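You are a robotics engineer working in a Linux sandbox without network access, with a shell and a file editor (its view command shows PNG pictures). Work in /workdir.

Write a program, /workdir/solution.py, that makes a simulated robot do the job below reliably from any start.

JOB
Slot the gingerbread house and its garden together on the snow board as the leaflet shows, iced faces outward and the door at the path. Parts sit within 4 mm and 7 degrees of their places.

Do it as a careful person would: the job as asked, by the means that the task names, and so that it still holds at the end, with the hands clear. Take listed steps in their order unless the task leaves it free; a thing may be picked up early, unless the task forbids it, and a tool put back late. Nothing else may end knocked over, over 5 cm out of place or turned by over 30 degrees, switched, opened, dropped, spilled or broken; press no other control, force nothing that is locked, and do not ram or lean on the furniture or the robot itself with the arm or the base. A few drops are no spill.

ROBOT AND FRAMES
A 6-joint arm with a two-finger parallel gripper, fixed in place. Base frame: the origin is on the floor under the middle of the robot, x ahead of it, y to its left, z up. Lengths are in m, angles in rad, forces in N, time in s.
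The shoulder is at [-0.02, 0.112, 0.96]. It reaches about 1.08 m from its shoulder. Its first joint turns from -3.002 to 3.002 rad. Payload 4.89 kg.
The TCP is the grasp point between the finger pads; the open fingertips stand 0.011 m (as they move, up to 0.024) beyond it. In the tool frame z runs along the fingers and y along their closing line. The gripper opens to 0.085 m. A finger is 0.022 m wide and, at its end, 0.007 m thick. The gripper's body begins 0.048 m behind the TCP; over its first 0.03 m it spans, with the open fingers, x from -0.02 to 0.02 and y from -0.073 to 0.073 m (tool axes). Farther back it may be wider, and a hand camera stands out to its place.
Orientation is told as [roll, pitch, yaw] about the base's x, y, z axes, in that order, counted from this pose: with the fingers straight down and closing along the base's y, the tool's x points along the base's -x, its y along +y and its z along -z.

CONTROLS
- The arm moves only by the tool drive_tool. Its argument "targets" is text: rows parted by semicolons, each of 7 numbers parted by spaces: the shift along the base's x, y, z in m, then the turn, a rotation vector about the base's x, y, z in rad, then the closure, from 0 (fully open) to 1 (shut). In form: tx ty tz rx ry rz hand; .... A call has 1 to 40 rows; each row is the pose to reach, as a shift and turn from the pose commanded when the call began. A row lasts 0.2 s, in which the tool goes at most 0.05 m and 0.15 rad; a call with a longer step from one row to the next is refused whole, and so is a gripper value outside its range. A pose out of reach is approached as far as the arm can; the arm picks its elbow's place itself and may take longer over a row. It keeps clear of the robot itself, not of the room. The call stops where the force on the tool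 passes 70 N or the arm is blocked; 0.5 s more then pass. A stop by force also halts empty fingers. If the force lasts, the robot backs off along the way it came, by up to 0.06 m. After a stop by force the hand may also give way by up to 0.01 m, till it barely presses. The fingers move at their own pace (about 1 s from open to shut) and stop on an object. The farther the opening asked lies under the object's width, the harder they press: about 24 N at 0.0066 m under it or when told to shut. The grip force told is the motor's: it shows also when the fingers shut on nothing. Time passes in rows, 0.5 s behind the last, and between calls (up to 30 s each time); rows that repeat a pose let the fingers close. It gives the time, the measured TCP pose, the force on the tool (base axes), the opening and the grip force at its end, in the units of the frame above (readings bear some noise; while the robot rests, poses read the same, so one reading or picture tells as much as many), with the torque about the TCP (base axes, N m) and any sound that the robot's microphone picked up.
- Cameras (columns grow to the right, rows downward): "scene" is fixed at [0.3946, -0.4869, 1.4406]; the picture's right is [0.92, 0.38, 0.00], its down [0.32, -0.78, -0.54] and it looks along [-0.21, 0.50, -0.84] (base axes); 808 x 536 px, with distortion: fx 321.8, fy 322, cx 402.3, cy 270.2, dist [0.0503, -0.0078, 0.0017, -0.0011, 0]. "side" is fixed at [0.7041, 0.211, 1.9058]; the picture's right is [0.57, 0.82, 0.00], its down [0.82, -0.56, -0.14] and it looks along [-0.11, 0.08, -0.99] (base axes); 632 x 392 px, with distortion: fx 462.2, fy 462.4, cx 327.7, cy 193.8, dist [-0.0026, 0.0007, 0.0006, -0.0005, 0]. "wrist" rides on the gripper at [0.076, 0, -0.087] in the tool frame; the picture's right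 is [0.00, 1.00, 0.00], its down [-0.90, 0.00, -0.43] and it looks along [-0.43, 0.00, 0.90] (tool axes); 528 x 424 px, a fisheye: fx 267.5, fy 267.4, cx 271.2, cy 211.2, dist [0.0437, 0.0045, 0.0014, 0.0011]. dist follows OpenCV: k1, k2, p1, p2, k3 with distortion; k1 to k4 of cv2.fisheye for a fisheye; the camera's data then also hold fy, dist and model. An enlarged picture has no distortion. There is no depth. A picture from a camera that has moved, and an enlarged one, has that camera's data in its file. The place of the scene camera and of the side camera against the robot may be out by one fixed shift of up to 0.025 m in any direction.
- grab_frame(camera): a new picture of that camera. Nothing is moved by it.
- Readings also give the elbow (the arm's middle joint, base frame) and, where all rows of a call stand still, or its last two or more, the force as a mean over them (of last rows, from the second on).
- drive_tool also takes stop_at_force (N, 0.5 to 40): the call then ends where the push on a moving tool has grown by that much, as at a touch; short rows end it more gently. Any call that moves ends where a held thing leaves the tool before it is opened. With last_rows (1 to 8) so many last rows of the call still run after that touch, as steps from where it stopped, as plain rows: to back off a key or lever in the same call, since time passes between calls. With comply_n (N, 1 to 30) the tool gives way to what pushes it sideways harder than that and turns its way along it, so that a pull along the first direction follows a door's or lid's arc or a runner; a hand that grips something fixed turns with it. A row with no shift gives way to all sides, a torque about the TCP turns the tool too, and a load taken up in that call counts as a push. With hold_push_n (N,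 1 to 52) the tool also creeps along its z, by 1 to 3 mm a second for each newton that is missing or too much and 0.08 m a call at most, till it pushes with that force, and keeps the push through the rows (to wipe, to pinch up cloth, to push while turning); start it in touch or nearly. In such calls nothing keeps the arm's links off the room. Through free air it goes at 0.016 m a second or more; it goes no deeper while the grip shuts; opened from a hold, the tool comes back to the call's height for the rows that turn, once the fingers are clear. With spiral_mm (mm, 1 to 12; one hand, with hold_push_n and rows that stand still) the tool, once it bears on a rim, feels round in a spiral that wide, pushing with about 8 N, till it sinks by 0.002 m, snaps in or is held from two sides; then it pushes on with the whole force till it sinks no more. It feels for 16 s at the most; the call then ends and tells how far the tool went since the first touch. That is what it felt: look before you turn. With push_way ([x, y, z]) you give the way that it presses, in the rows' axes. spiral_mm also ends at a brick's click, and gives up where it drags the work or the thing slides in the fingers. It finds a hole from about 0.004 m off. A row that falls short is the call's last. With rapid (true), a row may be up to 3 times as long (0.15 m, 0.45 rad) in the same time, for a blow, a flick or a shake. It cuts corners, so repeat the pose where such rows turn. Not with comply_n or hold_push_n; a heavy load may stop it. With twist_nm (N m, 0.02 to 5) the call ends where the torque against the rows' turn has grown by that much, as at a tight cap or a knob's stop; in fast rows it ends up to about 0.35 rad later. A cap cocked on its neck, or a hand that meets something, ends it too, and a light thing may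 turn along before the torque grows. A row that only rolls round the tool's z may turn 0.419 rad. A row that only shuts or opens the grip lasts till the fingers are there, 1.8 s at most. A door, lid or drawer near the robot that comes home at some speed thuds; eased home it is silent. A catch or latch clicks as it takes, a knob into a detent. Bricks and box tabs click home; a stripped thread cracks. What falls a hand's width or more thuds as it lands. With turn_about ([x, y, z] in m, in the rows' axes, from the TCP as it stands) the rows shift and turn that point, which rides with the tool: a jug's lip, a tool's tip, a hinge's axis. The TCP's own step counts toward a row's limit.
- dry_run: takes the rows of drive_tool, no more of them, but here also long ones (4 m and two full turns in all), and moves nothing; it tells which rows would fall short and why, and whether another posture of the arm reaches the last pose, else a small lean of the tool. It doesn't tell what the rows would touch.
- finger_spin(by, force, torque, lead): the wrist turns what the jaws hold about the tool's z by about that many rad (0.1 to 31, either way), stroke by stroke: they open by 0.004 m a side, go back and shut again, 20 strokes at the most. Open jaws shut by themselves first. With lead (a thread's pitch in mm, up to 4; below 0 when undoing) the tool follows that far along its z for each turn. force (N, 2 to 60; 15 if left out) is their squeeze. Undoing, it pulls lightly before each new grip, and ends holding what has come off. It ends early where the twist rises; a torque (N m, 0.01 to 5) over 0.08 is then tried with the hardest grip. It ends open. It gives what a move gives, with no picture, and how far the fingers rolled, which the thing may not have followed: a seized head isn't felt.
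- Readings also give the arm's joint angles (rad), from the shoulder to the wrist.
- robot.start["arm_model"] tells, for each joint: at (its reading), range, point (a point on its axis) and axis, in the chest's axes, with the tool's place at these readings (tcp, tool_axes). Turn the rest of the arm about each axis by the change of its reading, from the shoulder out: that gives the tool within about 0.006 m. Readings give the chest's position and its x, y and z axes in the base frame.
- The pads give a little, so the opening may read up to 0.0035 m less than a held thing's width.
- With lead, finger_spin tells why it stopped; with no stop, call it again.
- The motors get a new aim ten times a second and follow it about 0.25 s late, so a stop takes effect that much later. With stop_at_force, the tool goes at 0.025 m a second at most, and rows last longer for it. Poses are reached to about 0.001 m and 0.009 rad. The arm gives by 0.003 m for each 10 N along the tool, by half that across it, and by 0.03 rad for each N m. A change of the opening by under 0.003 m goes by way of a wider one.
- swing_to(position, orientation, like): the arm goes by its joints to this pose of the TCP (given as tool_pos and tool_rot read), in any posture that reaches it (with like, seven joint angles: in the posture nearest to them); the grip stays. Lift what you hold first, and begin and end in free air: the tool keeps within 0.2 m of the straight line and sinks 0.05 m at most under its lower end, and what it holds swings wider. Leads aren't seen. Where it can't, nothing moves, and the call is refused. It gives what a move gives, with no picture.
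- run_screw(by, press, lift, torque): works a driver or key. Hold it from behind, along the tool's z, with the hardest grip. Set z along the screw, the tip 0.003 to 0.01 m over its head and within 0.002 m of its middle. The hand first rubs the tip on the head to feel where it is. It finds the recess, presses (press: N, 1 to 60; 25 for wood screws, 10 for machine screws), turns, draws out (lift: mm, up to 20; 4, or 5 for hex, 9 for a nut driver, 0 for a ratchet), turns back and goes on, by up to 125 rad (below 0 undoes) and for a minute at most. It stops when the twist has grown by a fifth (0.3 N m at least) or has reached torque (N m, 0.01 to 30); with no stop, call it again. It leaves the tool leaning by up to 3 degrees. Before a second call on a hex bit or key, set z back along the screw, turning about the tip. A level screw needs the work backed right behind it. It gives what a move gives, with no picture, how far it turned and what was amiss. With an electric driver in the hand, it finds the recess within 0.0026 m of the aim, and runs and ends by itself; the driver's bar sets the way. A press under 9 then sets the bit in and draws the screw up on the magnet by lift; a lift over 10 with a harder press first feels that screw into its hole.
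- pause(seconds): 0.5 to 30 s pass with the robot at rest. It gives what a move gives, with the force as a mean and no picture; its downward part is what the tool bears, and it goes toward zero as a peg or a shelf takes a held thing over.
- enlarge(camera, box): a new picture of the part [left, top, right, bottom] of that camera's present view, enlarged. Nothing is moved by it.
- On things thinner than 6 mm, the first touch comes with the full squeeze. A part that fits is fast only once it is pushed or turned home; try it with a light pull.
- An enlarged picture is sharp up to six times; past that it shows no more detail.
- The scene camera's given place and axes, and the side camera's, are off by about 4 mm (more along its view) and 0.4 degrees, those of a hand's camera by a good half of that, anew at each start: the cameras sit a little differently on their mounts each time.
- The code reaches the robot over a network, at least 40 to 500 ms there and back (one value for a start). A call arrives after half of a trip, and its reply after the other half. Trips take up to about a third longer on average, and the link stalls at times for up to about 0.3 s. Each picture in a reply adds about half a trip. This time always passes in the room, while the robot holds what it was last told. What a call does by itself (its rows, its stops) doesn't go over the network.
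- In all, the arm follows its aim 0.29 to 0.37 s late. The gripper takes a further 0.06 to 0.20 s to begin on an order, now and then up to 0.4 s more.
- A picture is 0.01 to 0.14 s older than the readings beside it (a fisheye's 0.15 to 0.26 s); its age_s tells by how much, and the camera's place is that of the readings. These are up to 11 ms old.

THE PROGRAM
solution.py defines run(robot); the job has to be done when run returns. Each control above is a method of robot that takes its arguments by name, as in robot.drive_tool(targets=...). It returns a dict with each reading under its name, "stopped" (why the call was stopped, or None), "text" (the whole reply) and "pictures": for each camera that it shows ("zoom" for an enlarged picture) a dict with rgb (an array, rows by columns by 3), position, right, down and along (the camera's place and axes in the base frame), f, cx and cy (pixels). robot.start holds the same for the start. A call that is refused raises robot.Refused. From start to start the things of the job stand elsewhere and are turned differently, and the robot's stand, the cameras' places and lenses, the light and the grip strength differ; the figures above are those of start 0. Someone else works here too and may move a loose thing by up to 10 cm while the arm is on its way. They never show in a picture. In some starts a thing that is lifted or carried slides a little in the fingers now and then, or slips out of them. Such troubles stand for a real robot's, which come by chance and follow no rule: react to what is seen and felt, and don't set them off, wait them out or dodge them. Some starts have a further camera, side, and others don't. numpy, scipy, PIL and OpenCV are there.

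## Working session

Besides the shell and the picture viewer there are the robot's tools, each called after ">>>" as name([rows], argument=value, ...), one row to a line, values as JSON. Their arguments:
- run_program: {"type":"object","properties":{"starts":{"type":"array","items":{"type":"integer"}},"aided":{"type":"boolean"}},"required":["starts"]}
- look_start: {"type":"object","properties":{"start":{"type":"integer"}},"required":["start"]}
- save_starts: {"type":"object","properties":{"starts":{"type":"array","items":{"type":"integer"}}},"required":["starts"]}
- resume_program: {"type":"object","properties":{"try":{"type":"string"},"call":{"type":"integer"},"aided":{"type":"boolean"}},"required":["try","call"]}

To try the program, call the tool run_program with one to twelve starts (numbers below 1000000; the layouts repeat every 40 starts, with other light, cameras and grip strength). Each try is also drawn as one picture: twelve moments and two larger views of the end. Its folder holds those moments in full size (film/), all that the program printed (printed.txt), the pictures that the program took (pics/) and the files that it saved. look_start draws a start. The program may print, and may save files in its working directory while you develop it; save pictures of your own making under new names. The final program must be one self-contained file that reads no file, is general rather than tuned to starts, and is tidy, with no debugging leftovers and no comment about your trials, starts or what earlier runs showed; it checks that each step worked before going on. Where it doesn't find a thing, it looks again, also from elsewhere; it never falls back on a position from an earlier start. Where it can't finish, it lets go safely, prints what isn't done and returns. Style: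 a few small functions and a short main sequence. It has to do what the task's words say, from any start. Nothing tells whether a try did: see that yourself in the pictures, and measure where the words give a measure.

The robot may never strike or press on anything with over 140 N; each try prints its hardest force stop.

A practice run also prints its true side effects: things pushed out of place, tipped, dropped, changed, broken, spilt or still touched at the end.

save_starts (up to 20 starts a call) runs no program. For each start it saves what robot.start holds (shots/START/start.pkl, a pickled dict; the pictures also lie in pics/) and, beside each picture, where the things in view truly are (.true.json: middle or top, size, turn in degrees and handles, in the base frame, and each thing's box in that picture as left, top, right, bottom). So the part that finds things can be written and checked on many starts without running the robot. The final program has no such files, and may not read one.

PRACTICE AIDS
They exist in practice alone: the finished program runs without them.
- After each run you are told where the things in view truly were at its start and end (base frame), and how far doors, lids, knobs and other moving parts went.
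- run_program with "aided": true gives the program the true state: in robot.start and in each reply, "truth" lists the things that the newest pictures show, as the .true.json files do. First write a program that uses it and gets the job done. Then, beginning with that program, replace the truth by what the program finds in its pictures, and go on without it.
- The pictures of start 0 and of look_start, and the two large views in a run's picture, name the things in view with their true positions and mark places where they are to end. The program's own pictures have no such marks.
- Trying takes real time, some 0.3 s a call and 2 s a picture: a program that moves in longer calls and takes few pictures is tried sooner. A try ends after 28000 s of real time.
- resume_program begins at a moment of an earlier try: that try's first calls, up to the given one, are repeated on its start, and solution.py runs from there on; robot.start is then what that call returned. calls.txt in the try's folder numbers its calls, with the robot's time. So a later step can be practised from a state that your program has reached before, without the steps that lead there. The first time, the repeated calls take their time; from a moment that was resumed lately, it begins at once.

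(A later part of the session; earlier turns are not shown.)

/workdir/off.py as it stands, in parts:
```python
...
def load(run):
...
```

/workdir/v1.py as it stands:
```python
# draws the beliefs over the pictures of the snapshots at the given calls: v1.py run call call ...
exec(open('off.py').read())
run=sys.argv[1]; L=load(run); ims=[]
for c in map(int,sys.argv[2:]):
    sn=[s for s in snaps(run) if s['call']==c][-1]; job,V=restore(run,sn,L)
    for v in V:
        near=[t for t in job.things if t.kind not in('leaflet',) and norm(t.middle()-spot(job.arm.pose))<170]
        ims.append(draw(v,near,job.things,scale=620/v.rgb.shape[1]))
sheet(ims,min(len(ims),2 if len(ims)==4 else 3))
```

>>> run_program(starts=[0,1,2,3], aided=true)

```text
start 0: the program ran to its end; ended at 492 s after 279 calls; force stops 0; side effects: cottage roof1 is still touched; picture: runs/012_start0/film.png
truly, at the start (base frame, m): gingerbread side wall middle [0.69, 0.536, 0.782], turned -90.0 degrees; gingerbread door gable middle [0.74, 0.537, 0.801], turned -90.0 degrees; gingerbread roof panel middle [0.587, 0.762, 0.752], turned 35.0 degrees; gingerbread fence middle [0.59, 0.536, 0.767], turned -90.0 degrees; forked fir half middle [0.64, 0.536, 0.783], turned -90.0 degrees; red lollipop middle [0.504, 0.516, 0.746], turned 148.0 degrees; gingerbread side wall middle [0.679, 0.067, 0.782], turned -86.0 degrees; gingerbread window gable middle [0.729, 0.07, 0.801], turned -86.0 degrees; gingerbread roof panel middle [0.678, -0.165, 0.752], turned 33.0 degrees; gingerbread fence middle [0.58, 0.06, 0.767], turned -86.0 degrees; pointed fir half middle [0.63, 0.063, 0.785], turned -86.0 degrees; red lollipop middle [0.652, -0.027, 0.746], turned -152.0 degrees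; peppermint stick middle [0.559, -0.127, 0.754], turned -13.0 degrees; grooved snow board middle [0.64, 0.3, 0.748], turned -90.0 degrees; biscuit rack middle [0.665, 0.536, 0.748], turned -90.0 degrees
truly, at the end (base frame, m): gingerbread side wall middle [0.673, 0.365, 0.782], turned -180.0 degrees; gingerbread door gable middle [0.626, 0.324, 0.812], turned -90.0 degrees; gingerbread roof panel middle [0.673, 0.368, 0.841], turned 90.0 degrees; gingerbread fence middle [0.59, 0.536, 0.767], turned -90.0 degrees; forked fir half middle [0.64, 0.536, 0.783], turned -90.0 degrees; red lollipop middle [0.504, 0.516, 0.746], turned 148.0 degrees; gingerbread side wall middle [0.673, 0.281, 0.782], turned 0.0 degrees; gingerbread window gable middle [0.721, 0.324, 0.812], turned 90.0 degrees; gingerbread roof panel middle [0.669, 0.264, 0.858], turned -90.0 degrees; gingerbread fence middle [0.58, 0.06, 0.767], turned -86.0 degrees; pointed fir half middle [0.63, 0.063, 0.785], turned -86.0 degrees; red lollipop middle [0.652, -0.027, 0.746], turned -152.0 degrees; peppermint stick middle [0.559, -0.127, 0.754], turned -13.0 degrees; grooved snow board middle [0.64, 0.301, 0.748], turned -90.0 degrees; biscuit rack middle [0.654, 0.065, 0.748], turned -86.0 degrees; leaflet middle [0.944, 0.376, 0.873], turned -82.0 degrees
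438] check_hold moved [0.26 0.58 0.08] [ 0.49 -1.06 -0.5 ] w 18.6 sq 14.4 belief-true [-0.1 -0.8  2.7] tilt 47
[238 t438] sits False [-1.19  0.03  3.42] [ 0.45 -1.58 -0.18] belief-true [-0.1 -0.8  2.7] tilt 47
[241 t441] check_hold moved [-0.1   1.39 -0.36] [-0.24  0.86  0.14] w 18.5 sq 14.2 belief-true [ 1.6 -1.6  2.2] tilt 49
[243 t446] lower True at [-0.7  -0.02  8.37] [ 0.33 -0.07 -0.02] dF [-0.3  0.  -0.9]
[244 t448] lower False at [0.62 0.54 3.4 ] [ 0.27 -0.44 -0.02] dF [-0.9 -4.5  5.1]
[246 t448] check_hold moved [ 0.1  -1.14  0.46] [ 0.03 -1.2  -0.16] w 18.9 sq 14.6 belief-true [ 0.5 -1.2  2.6] tilt 48
[246 t448] sits False [-0.86  0.59  3.63] [ 0.24 -1.65 -0.11] belief-true [ 0.5 -1.2  2.6] tilt 48
[249 t451] check_hold moved [-0.03  0.13 -0.01] [-0.03  0.19  0.02] w 18.2 sq 14.2 belief-true [ 0.  -1.1  2.1] tilt 49
[255 t462] lower True at [-0.73 -0.03  8.59] [ 0.15  0.13 -0.1 ] dF [ 0.4 -0.6  0.5]
[256 t464] drive_tool STOPPED stopped in row 7: the force on the tool changed by as much as was asked; the commanded pose now lies on the row's line, as far along as the tool got [] [0.6, -0.2, 1.8]
[256 t464] lower False at [-0.79  0.05  5.04] [ 0.11 -0.02 -0.12] dF [1.1 0.2 1.6]
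[258 t464] check_hold moved [-0.09  1.42 -0.69] [ 0.09  0.71 -0.12] w 18.2 sq 14.0 belief-true [ 2.  -1.   1.6] tilt 49
[258 t464] sits False [0.62 0.05 4.2 ] [ 0.15  0.74 -0.18] belief-true [ 2.  -1.   1.6] tilt 49
[261 t467] check_hold moved [-0.05  1.99 -1.12] [ 0.31  1.56 -0.1 ] w 18.2 sq 14.2 belief-true [ 3.3 -0.9  0.9] tilt 49
[267 t478] lower True at [ 0.25 -0.23  9.34] [ 0.17 -0.03 -0.03] dF [-0.7 -0.4  1.1]
[268 t480] lower True at [-0.45  0.02  1.62] [ 0.09 -0.19 -0.01] dF [-0.2 -1.1  2.5]
[270 t480] check_hold moved [ 0.03 -1.76  1.85] [-0.21 -2.16 -0.05] w 18.2 sq 14.2 belief-true [ 1.5 -1.1  2.2] tilt 47
[270 t480] sits False [-0.48  0.49  3.25] [-0.11 -2.36  0.01] belief-true [ 1.5 -1.1  2.2] tilt 47
[273 t483] check_hold moved [ 0.05 -0.24  0.32] [ 0.39 -0.63 -0.02] w 18.2 sq 14.2 belief-true [ 1.2 -1.8  2.5] tilt 49
[276 t489] drive_tool STOPPED stopped in row 6: the force on the tool changed by as much as was asked; the commanded pose now lies on the row's line, as far along as the tool got [] [-0.5, -0.2, 0.2]
[276 t489] lower False at [ 0.29  0.4  13.52] [ 0.07 -0.17  0.19] dF [-0.4  0.1  0.9]
[279 t491] check_hold moved [ 0.01 -0.55  0.32] [ 1.26 -0.22 -0.29] w 18.2 sq 14.5 belief-true [ 1.  -2.2  3. ] tilt 50
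Stopped: the roof does not go into its place

start 1: the program ran to its end; ended at 437 s after 303 calls; force stops 0; side effects: cottage fir0 is still touched; picture: runs/012_start1/film.png
truly, at the start (base frame, m): gingerbread side wall middle [0.763, 0.533, 0.782], turned -94.0 degrees; gingerbread door gable middle [0.813, 0.53, 0.801], turned -94.0 degrees; gingerbread roof panel middle [0.706, 0.734, 0.752], turned -20.0 degrees; gingerbread fence middle [0.664, 0.54, 0.767], turned -94.0 degrees; forked fir half middle [0.714, 0.537, 0.783], turned -94.0 degrees; red lollipop middle [0.626, 0.578, 0.746], turned 33.0 degrees; gingerbread side wall middle [0.655, 0.063, 0.782], turned -86.0 degrees; gingerbread window gable middle [0.705, 0.067, 0.801], turned -86.0 degrees; gingerbread roof panel middle [0.788, -0.132, 0.752], turned -77.0 degrees; gingerbread fence middle [0.555, 0.056, 0.767], turned -86.0 degrees; pointed fir half middle [0.605, 0.06, 0.785], turned -86.0 degrees; red lollipop middle [0.672, -0.079, 0.746], turned -156.0 degrees; peppermint stick middle [0.531, -0.099, 0.754], turned -12.0 degrees
truly, at the end (base frame, m): gingerbread side wall middle [0.724, 0.366, 0.782], turned 180.0 degrees; gingerbread door gable middle [0.678, 0.323, 0.812], turned -90.0 degrees; gingerbread roof panel middle [0.724, 0.367, 0.841], turned 90.0 degrees; gingerbread fence middle [0.664, 0.54, 0.767], turned -94.0 degrees; forked fir half middle [0.678, 0.203, 0.806], turned -89.0 degrees; red lollipop middle [0.626, 0.578, 0.746], turned 33.0 degrees; gingerbread side wall middle [0.725, 0.282, 0.782], turned 0.0 degrees; gingerbread window gable middle [0.772, 0.323, 0.812], turned 90.0 degrees; gingerbread roof panel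 middle [0.724, 0.28, 0.841], turned -90.0 degrees; gingerbread fence middle [0.555, 0.056, 0.767], turned -86.0 degrees; pointed fir half middle [0.605, 0.06, 0.785], turned -86.0 degrees; red lollipop middle [0.672, -0.079, 0.746], turned -156.0 degrees; peppermint stick middle [0.723, 0.324, 0.874], turned -90.0 degrees; grooved snow board middle [0.69, 0.3, 0.748], turned -90.0 degrees; biscuit rack middle [0.63, 0.062, 0.748], turned -86.0 degrees; biscuit rack middle [0.739, 0.535, 0.748], turned -94.0 degrees
  0.26 -3.46] dF [ -0.8  14.  -39.7]
[259 t390] check_hold moved [ 2.62  1.05 -0.26] [0.26 0.11 3.93] w 6.9 sq 3.6 belief-true [-0.4 -1.1  2.5] tilt 4
[265 t398] drive_tool STOPPED stopped in row 3: the force on the tool changed by as much as was asked; the commanded pose now lies on the row's line, as far along as the tool got [] [0.0, -1.5, 0.3]
[265 t398] lower False at [-0.89 13.86 -0.79] [ 0.46  0.02 -0.73] dF [-0.1  1.4 -8.6]
[268 t400] check_hold moved [-0.06  0.04  0.02] [-0.04  0.    1.17] w 6.9 sq 3.3 belief-true [-0.5 -0.5  2.7] tilt 1
[274 t408] drive_tool STOPPED stopped in row 6: the force on the tool changed by as much as was asked; the commanded pose now lies on the row's line, as far along as the tool got [] [0.1, -0.7, 0.2]
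[274 t408] lower False at [ 0.37 10.28 -0.2 ] [-0.07  0.06 -0.18] dF [-0.1 -1.3  0.6]
[277 t409] check_hold moved [-0.54  1.93 -0.18] [0.13 0.11 0.03] w 6.9 sq 3.7 belief-true [-0.4 -0.8  1.1] tilt 1
[283 t418] drive_tool STOPPED stopped in row 8: the force on the tool changed by as much as was asked; the commanded pose now lies on the row's line, as far along as the tool got [] [-0.4, 0.1, -0.4]
[283 t418] lower False at [0.44 9.41 0.41] [ 0.06  0.17 -0.15] dF [-0.2  0.6 -0.7]
[286 t419] check_hold moved [ 0.3   1.87 -0.03] [0.21 0.06 0.7 ] w 6.9 sq 3.2 belief-true [-0.3 -0.3  1.3] tilt 1
[288 t423] drive_tool STOPPED stopped in row 5: the force on the tool changed by as much as was asked; the commanded pose now lies on the row's line, as far along as the tool got [] [-0.5, -0.4, -0.6]
[288 t423] lower False at [-0.17 11.18 -0.31] [ 0.37  0.26 -0.03] dF [-1.2 -0.1  0.5]
[291 t424] check_hold moved [1.53 1.67 0.21] [-0.27 -0.07  2.11] w 6.9 sq 3.4 belief-true [-0.5 -0.7  2.5] tilt 1
[297 t433] lower True at [-0.01  8.29 -0.02] [-0.19 -0.31 -0.04] dF [ 0.5 -0.6 -0.8]
[298 t434] drive_tool STOPPED stopped in row 4: the force on the tool changed by as much as was asked; the commanded pose now lies on the row's line, as far along as the tool got [] [0.5, -1.6, 0.4]
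[298 t434] lower False at [-0.08  5.81 -0.67] [-0.08 -0.39 -0.27] dF [-0.3 -1.6  0.4]
[300 t434] check_hold moved [0.91 4.46 0.01] [ 0.05 -0.02 -0.92] w 6.9 sq 3.7 belief-true [-1.2 -0.7  1.4] tilt 5
[300 t434] sits False [ 1.01 10.26  0.94] [-0.16 -0.51 -1.24] belief-true [-1.2 -0.7  1.4] tilt 5
[303 t436] check_hold moved [-2.28 -0.02 -0.22] [ 0.16 -0.01 -3.87] w 6.9 sq 3.6 belief-true [-0.2 -0.6  2.1] tilt 5
Stopped: the forked fir does not go into its place

start 2: the program ran to its end; ended at 637 s after 386 calls; force stops 0; side effects: none; picture: runs/012_start2/film.png
truly, at the start (base frame, m): gingerbread side wall middle [0.661, 0.453, 0.782], turned -82.0 degrees; gingerbread door gable middle [0.71, 0.46, 0.801], turned -82.0 degrees; gingerbread roof panel middle [0.584, 0.642, 0.752], turned 41.0 degrees; gingerbread fence middle [0.562, 0.439, 0.767], turned -82.0 degrees; forked fir half middle [0.611, 0.446, 0.783], turned -82.0 degrees; red lollipop middle [0.777, 0.48, 0.746], turned -5.0 degrees; gingerbread side wall middle [0.754, -0.062, 0.782], turned -77.0 degrees; gingerbread window gable middle [0.803, -0.051, 0.801], turned -77.0 degrees; gingerbread roof panel middle [0.701, -0.276, 0.752], turned -31.0 degrees; gingerbread fence middle [0.657, -0.085, 0.767], turned -77.0 degrees; pointed fir half middle [0.706, -0.074, 0.785], turned -77.0 degrees; red lollipop middle [0.558, 0.007, 0.746], turned 70.0 degrees; peppermint stick middle [0.56, -0.099, 0.754], turned 13.0 degrees; wooden rest middle [0.56, -0.099, 0.747], turned 13.0 degrees; biscuit rack middle [0.73, -0.068, 0.748], turned -77.0 degrees
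truly, at the end (base frame, m): gingerbread side wall middle [0.724, 0.264, 0.782], turned -180.0 degrees; gingerbread door gable middle [0.677, 0.222, 0.812], turned -90.0 degrees; gingerbread roof panel middle [0.725, 0.266, 0.841], turned 90.0 degrees; gingerbread fence middle [0.562, 0.439, 0.767], turned -82.0 degrees; forked fir half middle [0.676, 0.105, 0.789], turned -91.0 degrees; red lollipop middle [0.777, 0.48, 0.746], turned -5.0 degrees; gingerbread side wall middle [0.724, 0.18, 0.782], turned 0.0 degrees; gingerbread window gable middle [0.771, 0.222, 0.812], turned 90.0 degrees; gingerbread roof panel middle [0.724, 0.178, 0.841], turned -90.0 degrees; gingerbread fence middle [0.657, -0.085, 0.767], turned -77.0 degrees; pointed fir half middle [0.753, 0.104, 0.776], turned -179.0 degrees; red lollipop middle [0.558, 0.007, 0.746], turned 70.0 degrees; peppermint stick middle [0.724, 0.222, 0.874], turned -90.0 degrees; grooved snow board middle [0.69, 0.2, 0.748], turned -90.0 degrees; biscuit rack middle [0.73, -0.068, 0.748], turned -77.0 degrees; wooden rest middle [0.56, -0.099, 0.747], turned 13.0 degrees
.06  0.27  0.04] [-0.02  0.02  0.25] w 6.7 sq 3.7 belief-true [-0.1  2.4 -2.4] tilt 12
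[334 t556] lower False at [-0.16  8.28 -0.37] [-0.02 -0.08  0.19] dF [0.3 0.7 1.6]
[336 t557] check_hold moved [-0.62  1.55 -0.07] [ 0.06 -0.04 -0.88] w 6.6 sq 3.3 belief-true [ 0.3  2.6 -3.3] tilt 7
[342 t566] lower False at [0.99 8.79 0.12] [-0.24 -0.01 -0.  ] dF [ 0.6 -0.6  1.6]
[344 t568] check_hold moved [-0.37  0.24  0.1 ] [-0.14  0.05 -0.04] w 6.6 sq 3.7 belief-true [ 0.4  3.6 -3.3] tilt 6
[350 t577] lower True at [0.12 8.48 0.17] [ 0.14 -0.05 -0.27] dF [-0.8 -0.1 -0.3]
[351 t579] lower True at [-0.48  1.28  0.27] [ 0.14 -0.05 -0.27] dF [ 1.5 -1.   1.4]
[352 t579] check_hold moved [ 0.79 -0.29  0.07] [-0.03  0.02  0.35] w 7.2 sq 4.2 belief-true [  0.2   5.5 -10. ] tilt 1
[352 t579] sits True [-0.08  0.9   1.62] [ 0.13 -0.03  0.03] belief-true [  0.2   5.5 -10. ] tilt 1
[355 t582] sits True [-1.    0.95  0.59] [-0.35 -0.89  1.46] belief-true [-0.4  0.3 -5. ] tilt 11
[355 t582] do DONE forked fir cpu 5
[355 t582] direct pointed fir [705.9 -73.2 784.3] yaw -76.7: lean 0>0 cpu 0.1
[357 t586] check_place True moved [ 0.16 -0.24  0.28] [-0.33 -0.05  0.32] belief-true [-0.2  0.9 -1. ] tilt 0
[362 t593] close_on True width 6.5 squeeze 2.6 force [-0.1 -1.1  0.4]
[365 t600] check_hold moved [ 0.16  2.17 -0.18] [-0.03 -0.02  0.48] w 6.5 sq 2.9 belief-true [-0.6  0.4  0.8] tilt 1
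[371 t611] lower True at [-0.76 30.02 -0.51] [0.03 0.1  0.29] dF [-0.3  1.2  1. ]
[372 t615] lower True at [-0.58  2.22 -0.19] [0.14 0.1  0.41] dF [0.8 1.8 2.1]
[373 t615] check_hold moved [-2.6   2.27  0.03] [ 0.01 -0.01 -0.93] w 7.3 sq 3.6 belief-true [-2.  -0.  10.8] tilt 11
[373 t615] sits False [-3.31  4.24 -0.76] [ 0.23  0.06 -0.56] belief-true [-2.  -0.  10.8] tilt 11
[375 t618] check_hold moved [-4.93  1.41 -0.05] [ 0.05 -0.02 -1.6 ] w 6.9 sq 3.1 belief-true [ -5.3   0.3 -33.6] tilt 1
[379 t627] lower True at [ 0.79 30.29  0.14] [ 0.32  0.08 -0.07] dF [-0.7 -0.5 -0.5]
[380 t631] lower True at [ 0.79  1.58 -0.29] [ 0.2   0.08 -0.07] dF [ 0.7  0.6 -0.1]
[381 t631] check_hold moved [-0.52  0.24 -0.04] [-0.01 -0.01 -0.12] w 6.9 sq 3.3 belief-true [ 6.4 -1.1  8.4] tilt 15
[381 t631] sits True [ 0.35  1.77 -0.77] [ 0.32  0.04 -0.15] belief-true [ 6.4 -1.1  8.4] tilt 15
[384 t635] direct pointed fir [679.8 104.3 797.3] yaw 0.0: lean 0>0 cpu 0.0
[386 t637] check_place False moved [-0.72 -0.01  0.72] [-0.02 -0.09  0.16] belief-true [ 3.  -1.4  8.3] tilt 13
Stopped: the pointed fir is not where it was

start 3: the program ran to its end; ended at 92 s after 34 calls; force stops 0; side effects: none; picture: runs/012_start3/film.png
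truly, at the start (base frame, m): gingerbread side wall middle [0.705, 0.423, 0.782], turned -72.0 degrees; gingerbread door gable middle [0.753, 0.438, 0.801], turned -72.0 degrees; gingerbread roof panel middle [0.746, 0.653, 0.752], turned -172.0 degrees; gingerbread fence middle [0.61, 0.393, 0.767], turned -72.0 degrees; forked fir half middle [0.658, 0.408, 0.783], turned -72.0 degrees; red lollipop middle [0.999, 0.384, 0.746], turned 156.0 degrees; gingerbread side wall middle [0.727, -0.088, 0.782], turned -90.0 degrees; gingerbread window gable middle [0.777, -0.087, 0.801], turned -90.0 degrees; gingerbread roof panel middle [0.832, -0.281, 0.752], turned -145.0 degrees; gingerbread fence middle [0.627, -0.089, 0.767], turned -90.0 degrees; pointed fir half middle [0.677, -0.088, 0.785], turned -90.0 degrees; red lollipop middle [0.883, 0.09, 0.746], turned 160.0 degrees; peppermint stick middle [0.568, -0.25, 0.754], turned -6.0 degrees; biscuit rack middle [0.682, 0.415, 0.748], turned -72.0 degrees; grooved snow board middle [0.74, 0.15, 0.748], turned -90.0 degrees
truly, at the end (base frame, m): gingerbread side wall middle [0.774, 0.214, 0.782], turned -180.0 degrees; gingerbread door gable middle [0.753, 0.438, 0.801], turned -72.0 degrees; gingerbread roof panel middle [0.746, 0.653, 0.752], turned -172.0 degrees; gingerbread fence middle [0.61, 0.393, 0.767], turned -72.0 degrees; forked fir half middle [0.658, 0.408, 0.783], turned -72.0 degrees; red lollipop middle [0.999, 0.384, 0.746], turned 156.0 degrees; gingerbread side wall middle [0.727, -0.088, 0.782], turned -90.0 degrees; gingerbread window gable middle [0.777, -0.087, 0.801], turned -90.0 degrees; gingerbread roof panel middle [0.832, -0.281, 0.752], turned -145.0 degrees; gingerbread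 fence middle [0.627, -0.089, 0.767], turned -90.0 degrees; pointed fir half middle [0.677, -0.088, 0.785], turned -90.0 degrees; red lollipop middle [0.883, 0.09, 0.746], turned 160.0 degrees; peppermint stick middle [0.568, -0.25, 0.754], turned -6.0 degrees; grooved snow board middle [0.74, 0.15, 0.748], turned -90.0 degrees; biscuit rack middle [0.682, 0.415, 0.748], turned -72.0 degrees; leaflet middle [1.032, 0.068, 0.873], turned -86.0 degrees
[25 t48] survey scene True mount [  3.1  -1.9 -18.4] cpu 21
    board [739.8 150.4 747.7] yaw -90.0
    rack [702.5 -87.8 747.6] yaw -89.6
    rack [681.7 415.7 747.4] yaw -72.4
    leaflet [1035.8   66.3  872.2] yaw 2.8
    roof [ 832.  -281.4  743.6] yaw -144.8
    roof [746.4 654.  743.4] yaw -171.8
    stick [ 567.3 -249.8  755.6] yaw 83.9
    rest [ 567.3 -249.8  741.7] yaw 83.9
    lollipop [888.9 107.4 749. ] yaw 69.8
    lollipop [1006.5  400.6  748.7] yaw 62.8
[25 t48] direct wall [705.5 423.2 781.5] yaw -72.4: lean 0>0 cpu 0.2
[27 t73] check_place True moved [-0.11  0.29  0.45] [ 0.01 -0.1   0.51] belief-true [-0.1  0.5 -0.2] tilt 0
[32 t83] close_on True width 6.5 squeeze 34.5 force [-0.1  0.   0.2]
[34 t92] drive_tool STOPPED stopped in row 25: the held thing left the tool; the commanded pose is now the measured one [] [-0.1, 0.3, 0.0]
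Stopped: the arm was stopped on its way
```

```bash
cd /workdir; cut -c1-170 runs/012_start1/printed.txt | sed -n '12,140p' | grep -v "direct wall\|direct door\|direct window" | sed 's/the force on the tool changed.*//' | sed -n '30,125p'
```

```text
[100 t176] check_hold moved [0.55 1.52 0.56] [-0.05 -0.01 -0.14] w 7.5 sq 36.4 belief-true [-0.6 -0.7  1.3] tilt 0
[106 t187] lower True at [-0.15 28.9  -0.3 ] [0.12 0.09 0.11] dF [ 0.6 -0.1  0.2]
[107 t191] lower True at [ 0.23  1.41 -0.5 ] [ 0.12  0.09 -0.  ] dF [-0.1 -0.7  2.8]
[109 t191] check_hold moved [-0.45 -1.22 -0.4 ] [ 0.2  -0.12  0.75] w 7.5 sq 36.6 belief-true [ 0.4  1.2 -0.1] tilt 0
[109 t191] sits True [-0.4   0.24 -1.18] [ 0.27 -0.2   0.68] belief-true [ 0.4  1.2 -0.1] tilt 0
[112 t195] sits True [-0.42  0.45 -0.69] [0.19 0.15 0.57] belief-true [-0.   1.1  0.1] tilt 0
[112 t195] do DONE door gable cpu 1
[112 t195] direct roof [705.3 734.9 743.2] yaw -20.0: lean 22>28 cpu 0.5
[114 t200] check_place True moved [ 1.28 -0.63 -0.4 ] [ 0.02  0.15 -0.1 ] belief-true [ 0.3 -0.1 -0.7] tilt 0
[118 t207] close_on True width 18.6 squeeze 19.3 force [0.  0.4 2.8]
[123 t216] check_hold moved [-0.67 -0.54  0.83] [-0.2  -0.37  0.02] w 18.6 sq 19.4 belief-true [-0.5  0.  -0.3] tilt 45
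[129 t224] lower True at [ 0.79 -0.07  8.75] [-0.15 -0.27 -0.16] dF [ 0.  -0.2 -1.3]
[130 t227] lower True at [0.43 0.83 0.48] [-0.15 -0.27 -0.16] dF [-0.7  0.   1.2]
[132 t227] check_hold moved [ 0.02 -0.06 -0.37] [0.11 0.51 0.01] w 18.6 sq 19.0 belief-true [-0.3 -0.6 -0.4] tilt 45
[132 t227] sits True [0.56 0.94 0.12] [ 0.11  0.21 -0.17] belief-true [-0.3 -0.6 -0.4] tilt 45
[135 t231] sits True [ 1.18  1.19 -0.41] [ 0.1   0.29 -0.31] belief-true [-0.5 -0.5 -0.2] tilt 45
[135 t231] do DONE roof cpu 2
[135 t231] direct roof [ 787.7 -132.1  743.8] yaw -77.3: lean 0>45 cpu 1.9
[137 t238] check_place True moved [-0.64 -0.51 -0.91] [ 0.01 -0.05 -0.03] belief-true [-0.9  0.4 -0.6] tilt 0
[142 t246] close_on True width 18.8 squeeze 18.8 force [-0.5 -0.2  0.3]
[146 t251] check_hold moved [ 0.76 -0.34 -0.08] [-0.67  0.06  0.37] w 18.8 sq 19.7 belief-true [-0.3  0.9 -0.2] tilt 45
[149 t256] lower True at [ 0.2  -0.32  8.33] [-0.24 -0.01 -0.03] dF [ 0.5  0.  -1.2]
[150 t259] lower True at [0.2  0.58 0.41] [-0.24 -0.01 -0.03] dF [-1.3  1.5 -0.6]
[152 t259] check_hold moved [ 0.02 -0.16 -0.01] [ 0.43 -0.15 -0.04] w 18.8 sq 19.0 belief-true [ 0.2  1.3 -0.9] tilt 45
[152 t259] sits True [-0.02  0.64  0.24] [ 0.18 -0.07 -0.23] belief-true [ 0.2  1.3 -0.9] tilt 45
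[155 t263] sits True [ 0.36 -0.35 -0.09] [ 1.51  0.48 -0.28] belief-true [-1.   1.2  0.6] tilt 45
[155 t263] do DONE roof cpu 4
[155 t263] direct stick [530.3 -98.1 755.8] yaw 78.1: lean 0>0 cpu 0.0
[157 t267] check_place True moved [ 0.   -1.27 -0.15] [-0.02 -0.25  0.  ] belief-true [-0.7  0.7  0.5] tilt 90
[160 t272] close_on True width 11.9 squeeze 14.3 force [ 0.1  0.1 -0.4]
[164 t279] check_hold moved [ 0.72  0.49 -0.14] [0.02 0.19 0.11] w 11.9 sq 14.3 belief-true [ 0.2 -0.1  0.1] tilt 90
[167 t284] lower True at [ 0.31  0.21 -1.34] [ 0.06  0.1  -0.06] dF [-0.4  0.3 -0.9]
[169 t284] check_hold moved [ 0.01 -0.8   0.2 ] [-0.39 -0.05  0.01] w 11.9 sq 14.6 belief-true [ 0.5  0.3 -0.6] tilt 90
[169 t284] sits True [ 0.13 -0.54 -1.17] [-0.22 -0.06 -0.07] belief-true [ 0.5  0.3 -0.6] tilt 90
[172 t288] sits True [ 0.51 -2.17 -1.57] [-0.41 -0.25  0.01] belief-true [ 0.1  0.7 -0.2] tilt 90
[172 t288] do DONE stick cpu 1
[172 t288] direct forked fir [713.4 536.9 782.8] yaw -93.8: lean 0>0 cpu 0.1
[174 t292] check_place True moved [0.11 0.08 0.48] [-0.11  0.15  0.21] belief-true [-1.  -0.  -0.2] tilt 0
[178 t298] close_on True width 6.9 squeeze 3.6 force [ 0.2  0.5 -0.2]
[182 t306] check_hold moved [0.22 1.69 0.16] [ 0.26 -0.24 -0.4 ] w 6.9 sq 3.5 belief-true [-0.2  0.1  1.5] tilt 0
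[185 t311] lower True at [0.05 7.45 0.22] [ 0.15  0.03 -0.29] dF [-0.2  1.  -0.2]
[186 t313] lower True at [0.05 0.15 0.42] [ 0.15  0.03 -0.29] dF [-0.1 -0.5  1.4]
[188 t313] check_hold moved [ 3.24 -0.87  0.26] [-0.01 -0.05  1.21] w 6.9 sq 3.1 belief-true [-1.  -2.6 -1.5] tilt 0
[188 t313] sits False [ 3.32 -0.67  0.6 ] [ 0.05 -0.14  0.87] belief-true [-1.  -2.6 -1.5] tilt 0
[191 t316] check_hold moved [-1.86  3.28 -0.3 ] [ 0.28  0.08 -1.36] w 6.9 sq 4.1 belief-true [-0.4 -1.1  1.9] tilt 1
[197 t324] lower True at [0.58 6.84 0.52] [-0.03  0.    0.08] dF [ 0.5 -1.3 -1.5]
[198 t327] lower True at [ 0.68 -0.26  0.62] [-0.03  0.    0.08] dF [-0.1  0.9  1.7]
[200 t327] check_hold moved [ 3.02 -1.78  0.14] [-0.07 -0.03  0.19] w 6.9 sq 3.7 belief-true [-1.2 -4.6 -1.7] tilt 0
[200 t327] sits False [ 3.88 -1.89  0.86] [-0.16 -0.09  0.17] belief-true [-1.2 -4.6 -1.7] tilt 0
[203 t329] check_hold moved [-1.63  4.63 -0.08] [0.09 0.03 0.44] w 6.9 sq 4.0 belief-true [-0.7 -1.3  2.2] tilt 2
[209 t338] lower True at [-0.53  8.86  0.2 ] [0.04 0.   0.19] dF [-1.1  0.   0. ]
[210 t340] lower True at [0.17 1.16 0.1 ] [0.04 0.   0.19] dF [0.5 0.3 0.3]
[212 t340] check_hold moved [-2.54  2.25  0.55] [-0.44  0.   -2.6 ] w 6.9 sq 3.6 belief-true [-0.9  0.9 -3.6] tilt 10
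[212 t340] sits False [-2.33  3.27 -0.23] [-0.46 -0.06 -2.46] belief-true [-0.9  0.9 -3.6] tilt 10
[215 t343] check_hold moved [-1.33  6.31  0.27] [-0.38 -0.45 -5.05] w 6.9 sq 4.4 belief-true [-0.8 -1.5  3.1] tilt 7
[217 t347] lower True at [-0.4   8.63  0.23] [-0.1   0.1  -0.01] dF [ 1.  -0.3  0.5]
[218 t349] lower True at [-0.47  0.92  0.04] [-0.1   0.1  -0.07] dF [-0.4  0.5  0.9]
[220 t349] check_hold moved [ 0.89  2.3  -0.22] [0.23 0.26 0.21] w 6.9 sq 4.2 belief-true [-1.1  1.8 -2.4] tilt 11
[220 t349] sits False [0.44 3.44 0.59] [0.09 0.21 0.12] belief-true [-1.1  1.8 -2.4] tilt 11
[223 t351] check_hold moved [-2.66  4.64 -0.38] [ 0.16 -0.27 -6.97] w 6.9 sq 4.1 belief-true [-0.4 -0.5  1.9] tilt 11
[229 t360] lower True at [0.42 7.98 0.3 ] [ 0.01  0.14 -0.12] dF [ 0.5  0.5 -1.1]
[230 t363] lower True at [0.12 1.18 0.1 ] [ 0.01  0.14 -0.12] dF [-1.   1.1  0. ]
[232 t363] check_hold moved [ 0.42  2.09 -0.16] [0.15 0.07 0.52] w 6.9 sq 3.8 belief-true [-0.5 -0.5  2.1] tilt 0
[232 t363] sits False [1.87 2.96 0.02] [0.1  0.09 0.31] belief-true [-0.5 -0.5  2.1] tilt 0
[235 t365] check_hold moved [ 0.02 -0.69  0.07] [-0.04  0.09 -0.18] w 6.9 sq 3.3 belief-true [-1.1 -1.   2.8] tilt 2
[239 t372] lower True at [ 0.47  7.08 -0.12] [ 0.07 -0.23  0.21] dF [-0.1  0.7  0.9]
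[240 t374] lower True at [ 0.17 -0.22  0.46] [ 0.18 -0.2   0.21] dF [ 0.9 -0.1 -1.4]
[242 t374] check_hold moved [3.17 2.14 0.12] [ 0.04  0.07 -0.59] w 6.9 sq 4.4 belief-true [-1.3  0.4 -3.8] tilt 11
[242 t374] sits False [2.43 2.02 0.82] [ 0.09 -0.23 -0.47] belief-true [-1.3  0.4 -3.8] tilt 11
[245 t376] check_hold moved [-3.39  6.09  0.02] [-0.23 -0.3  -7.31] w 6.9 sq 4.0 belief-true [-0.5 -0.9  2.9] tilt 11
[247 t380] drive_tool STOPPED stopped in row 7: 
[247 t380] lower False at [ 0.04  9.14 -0.14] [-0.04 -0.06 -0.12] dF [ 0.  -0.8  1.1]
[250 t381] check_hold moved [-1.71  1.46  0.32] [-0.41 -0.06 -4.64] w 6.9 sq 3.6 belief-true [-1.3 -0.7  2.4] tilt 7
[256 t389] drive_tool STOPPED stopped in row 4: 
[256 t389] lower False at [-3.43 15.72 -2.52] [ 0.41  0.26 -3.46] dF [ -0.8  14.  -39.7]
[259 t390] check_hold moved [ 2.62  1.05 -0.26] [0.26 0.11 3.93] w 6.9 sq 3.6 belief-true [-0.4 -1.1  2.5] tilt 4
[265 t398] drive_tool STOPPED stopped in row 3: 
[265 t398] lower False at [-0.89 13.86 -0.79] [ 0.46  0.02 -0.73] dF [-0.1  1.4 -8.6]
[268 t400] check_hold moved [-0.06  0.04  0.02] [-0.04  0.    1.17] w 6.9 sq 3.3 belief-true [-0.5 -0.5  2.7] tilt 1
[274 t408] drive_tool STOPPED stopped in row 6: 
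[274 t408] lower False at [ 0.37 10.28 -0.2 ] [-0.07  0.06 -0.18] dF [-0.1 -1.3  0.6]
[277 t409] check_hold moved [-0.54  1.93 -0.18] [0.13 0.11 0.03] w 6.9 sq 3.7 belief-true [-0.4 -0.8  1.1] tilt 1
[283 t418] drive_tool STOPPED stopped in row 8: 
[283 t418] lower False at [0.44 9.41 0.41] [ 0.06  0.17 -0.15] dF [-0.2  0.6 -0.7]
[286 t419] check_hold moved [ 0.3   1.87 -0.03] [0.21 0.06 0.7 ] w 6.9 sq 3.2 belief-true [-0.3 -0.3  1.3] tilt 1
[288 t423] drive_tool STOPPED stopped in row 5: 
[288 t423] lower False at [-0.17 11.18 -0.31] [ 0.37  0.26 -0.03] dF [-1.2 -0.1  0.5]
[291 t424] check_hold moved [1.53 1.67 0.21] [-0.27 -0.07  2.11] w 6.9 sq 3.4 belief-true [-0.5 -0.7  2.5] tilt 1
[297 t433] lower True at [-0.01  8.29 -0.02] [-0.19 -0.31 -0.04] dF [ 0.5 -0.6 -0.8]
[298 t434] drive_tool STOPPED stopped in row 4: 
[298 t434] lower False at [-0.08  5.81 -0.67] [-0.08 -0.39 -0.27] dF [-0.3 -1.6  0.4]
[300 t434] check_hold moved [0.91 4.46 0.01] [ 0.05 -0.02 -0.92] w 6.9 sq 3.7 belief-true [-1.2 -0.7  1.4] tilt 5
[300 t434] sits False [ 1.01 10.26  0.94] [-0.16 -0.51 -1.24] belief-true [-1.2 -0.7  1.4] tilt 5
[303 t436] check_hold moved [-2.28 -0.02 -0.22] [ 0.16 -0.01 -3.87] w 6.9 sq 3.6 belief-true [-0.2 -0.6  2.1] tilt 5
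Stopped: the forked fir does not go into its place
```

View /workdir/runs/012_start2/film.png

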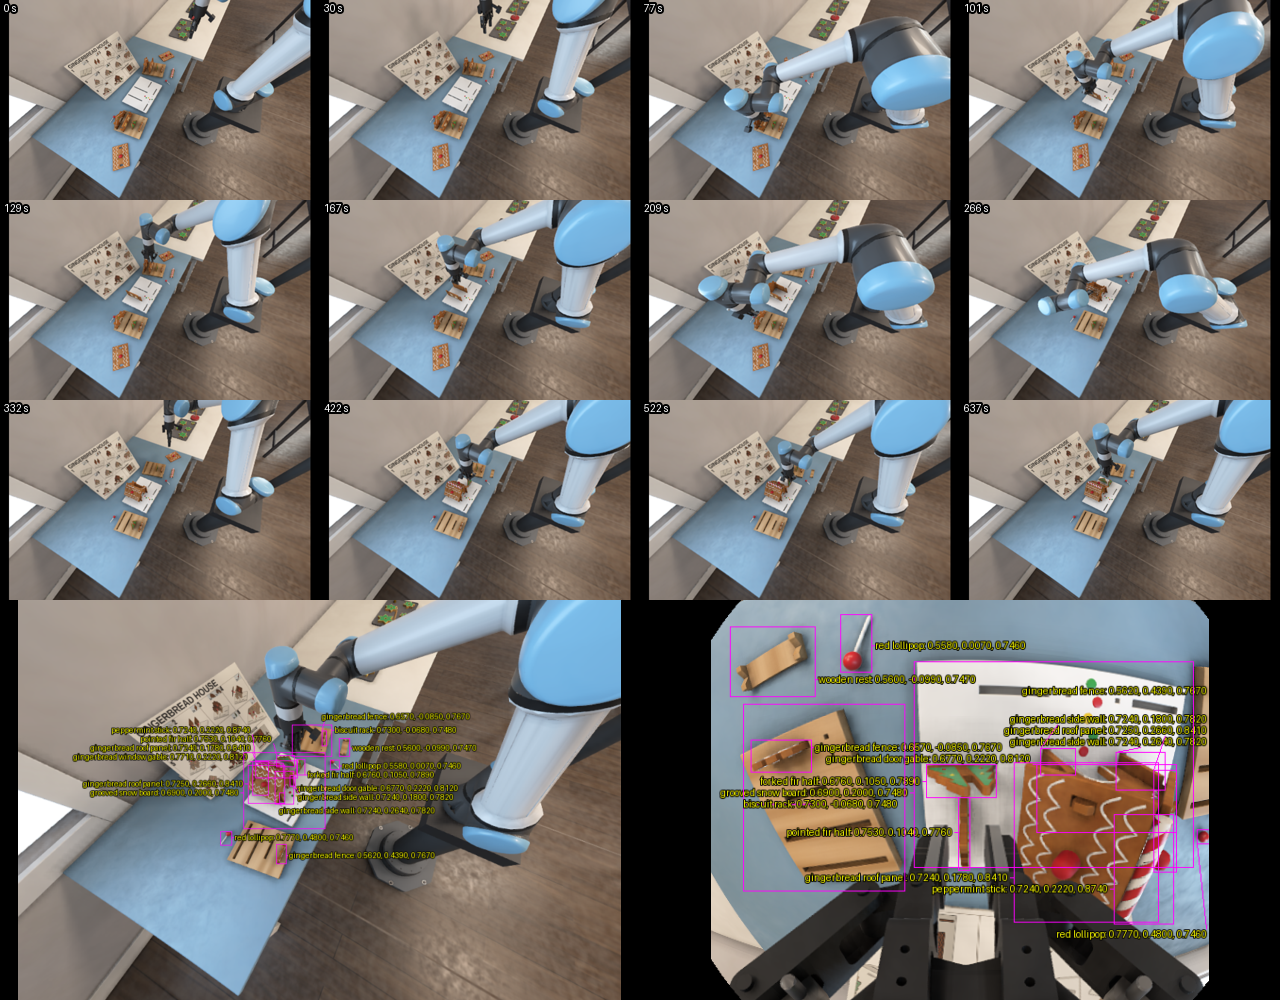

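```bash
cd /workdir; python v1.py 012_start1 182 188 212
```

```text
(no output)
```

View /workdir/tmp_m.png

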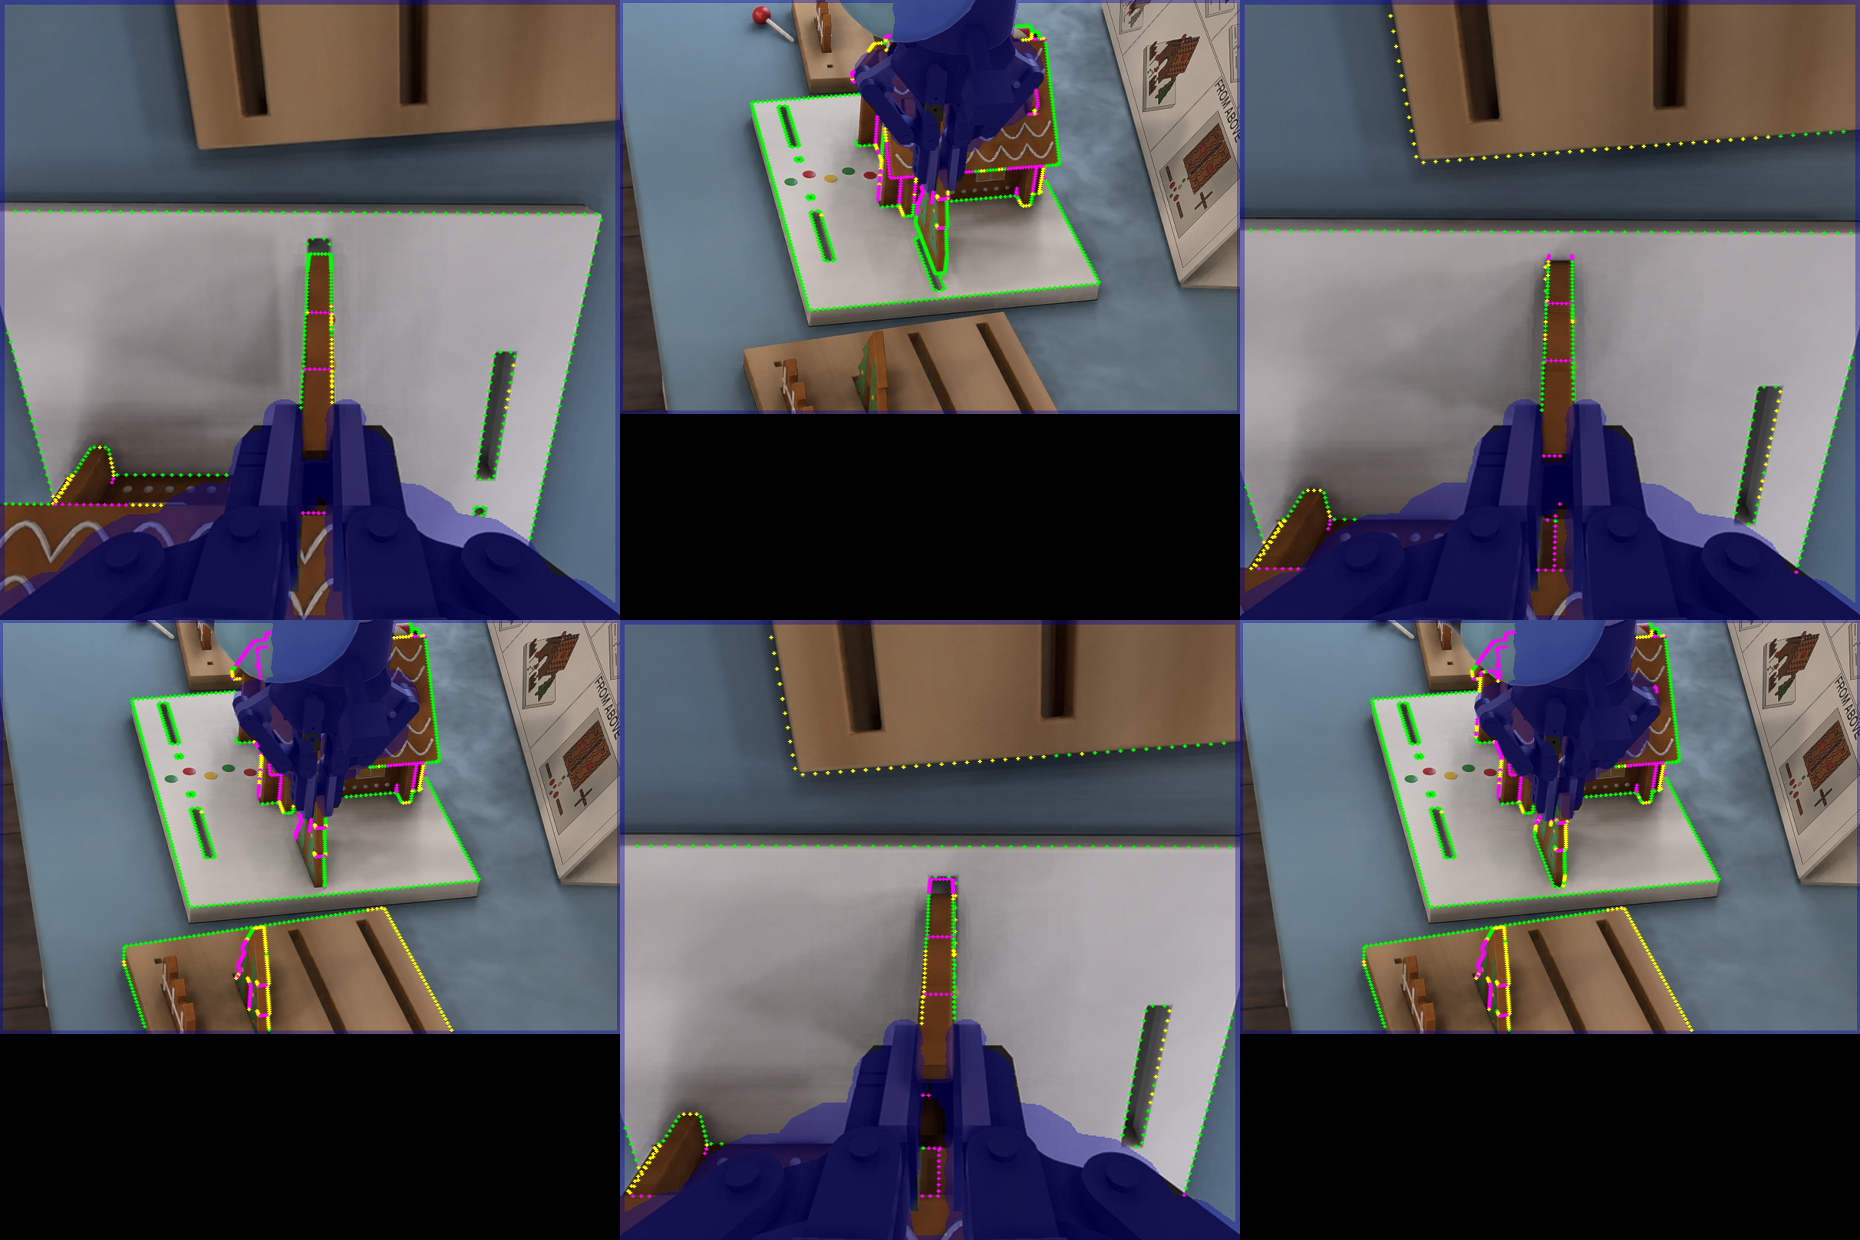

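```bash
cd /workdir; python - <<'E'
import pickle,numpy as np
L=pickle.load(open('runs/012_start3/log.pkl','rb'))
for i in range(31,len(L)):
    n,kw,r=L[i]; print(i,n,{k:(v if k!='targets' else [x for x in v.split('; ')][-8:]) for k,v in kw.items()},len(kw.get('targets','').split(';'))); print(r['text'][:900])
E
cat runs/012_start3/calls.txt | tail -5 | cut -c1-200; ls runs/012_start3/film
```

```text
31 drive_tool {'targets': ['-0.00044 0.00084 0.00040 -0.00000 0.00000 0.00000 0.77647', '-0.00044 0.00084 0.00040 0.00000 0.00000 0.00000 0.77647']} 2
time_s: 81.0
tool_pos: [0.7039, 0.4236, 0.8255]
tool_rot: [-0.003, 0.011, 1.874]
ft_force: [-0.2, -0.3, -0.2]
ft_torque: [-0.02, 0.0, 0.01]
grip_width: 0.0193
gripper_force: 0.1
joint angles: [0.41, 0.824, 0.0, 1.23, 2.056, 1.581, -1.464]
elbow: [0.3428, 0.1312, 1.2518]
joints allow a turn about the tool's z of: [4.538, -1.571]
chest position: [0.0002, 0.0, 0.96]
chest axes: [[1.0, 0.0, 0.0], [0.0, 1.0, 0.0], [0.0, 0.0, 1.0]]
32 drive_tool {'targets': ['0.00000 0.00000 0.00000 0.00000 0.00000 0.00000 0.96471', '0.00000 0.00000 0.00000 0.00000 0.00000 0.00000 0.96471']} 2
time_s: 82.9
tool_pos: [0.7041, 0.4236, 0.8264]
tool_rot: [-0.003, 0.011, 1.874]
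ft_force: [-0.1, 0.0, 0.2]
mean force: [0.07, -0.1, -0.08]
ft_torque: [0.03, 0.05, 0.02]
grip_width: 0.0065
gripper_force: 34.5
joint angles: [0.41, 0.822, 0.0, 1.229, 2.053, 1.581, -1.464]
elbow: [0.3428, 0.1312, 1.2518]
joints allow a turn about the tool's z of: [4.538, -1.571]
chest position: [0.0002, 0.0, 0.96]
chest axes: [[1.0, 0.0, 0.0], [0.0, 1.0, 0.0], [0.0, 0.0, 1.0]]
33 drive_tool {'targets': ['0.00000 0.00000 0.00520 -0.00000 0.00000 0.00000 0.96471', '0.00000 0.00000 0.01040 -0.00000 0.00000 0.00000 0.96471', '0.00000 0.00000 0.01560 -0.00000 0.00000 0.00000 0.96471', '0.00000 0.00000 0.02080 -0.00000 0.00000 0.00000 0.96471', '0.00000 0.00000 0.02600 -0.00000 0.00000 0.00000 0.96471', '0.00000 0.00000 0.02600 0.00000 0.00000 0.00000 0.96471']} 6
time_s: 85.2
tool_pos: [0.7046, 0.4241, 0.8515]
tool_rot: [-0.003, 0.011, 1.874]
ft_force: [0.2, -0.6, -2.0]
ft_torque: [-0.04, 0.02, 0.01]
grip_width: 0.0065
gripper_force: 34.6
joint angles: [0.41, 0.796, 0.0, 1.208, 2.005, 1.581, -1.464]
elbow: [0.3361, 0.1241, 1.2559]
joints allow a turn about the tool's z of: [4.538, -1.571]
chest position: [0.0002, 0.0, 0.96]
chest axes: [[1.0, 0.0, 0.0], [0.0, 1.0, 0.0], [0.0, 0.0, 1.0]]
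34 drive_tool {'targets': ['0.06480 -0.19640 0.08952 0.00806 -0.00162 -1.75873 0.96471', '0.06912 -0.20949 0.08952 0.00785 -0.00160 -1.87589 0.96471', '0.06912 -0.20949 0.08952 0.00785 -0.00160 -1.87589 0.96471', '0.06912 -0.20949 0.04452 0.00785 -0.00160 -1.87589 0.96471', '0.06912 -0.20949 -0.00048 0.00785 -0.00160 -1.87589 0.96471', '0.06912 -0.20949 -0.00048 0.00785 -0.00160 -1.87589 0.96471', '0.06912 -0.20949 -0.00048 0.00785 -0.00160 -1.87589 0.96471', '0.06912 -0.20949 -0.00048 0.00785 -0.00160 -1.87589 0.96471']} 25
time_s: 91.8
tool_pos: [0.7737, 0.2143, 0.8514]
tool_rot: [0.002, 0.007, 0.0]
ft_force: [-0.1, 0.3, 0.0]
mean force: [0.7, -0.42, -0.77]
ft_torque: [0.03, 0.01, 0.0]
grip_width: 0.0032
gripper_force: 0.2
joint angles: [0.11, 0.74, 0.0, 1.309, 2.042, 1.569, 0.11]
elbow: [0.3458, 0.0378, 1.2724]
joints allow a turn about the tool's z of: [2.793, -3.142]
chest position: [0.0002, 0.0, 0.96]
chest axes: [[1.0, 0.0, 0.0], [0.0, 1.0, 0.0], [0.0, 0.0, 1.0]]
stopped in row 25: the held thing left the tool; the commanded pose is now the measured one
30 79.5 s drive_tool
31 81.0 s drive_tool
32 82.9 s drive_tool
33 85.2 s drive_tool
34 91.8 s drive_tool
00_0s.png
01_9s.png
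02_16s.png
03_26s.png
04_34s.png
05_40s.png
06_67s.png
07_73s.png
08_80s.png
09_85s.png
10_92s.png
11_92s.png
```

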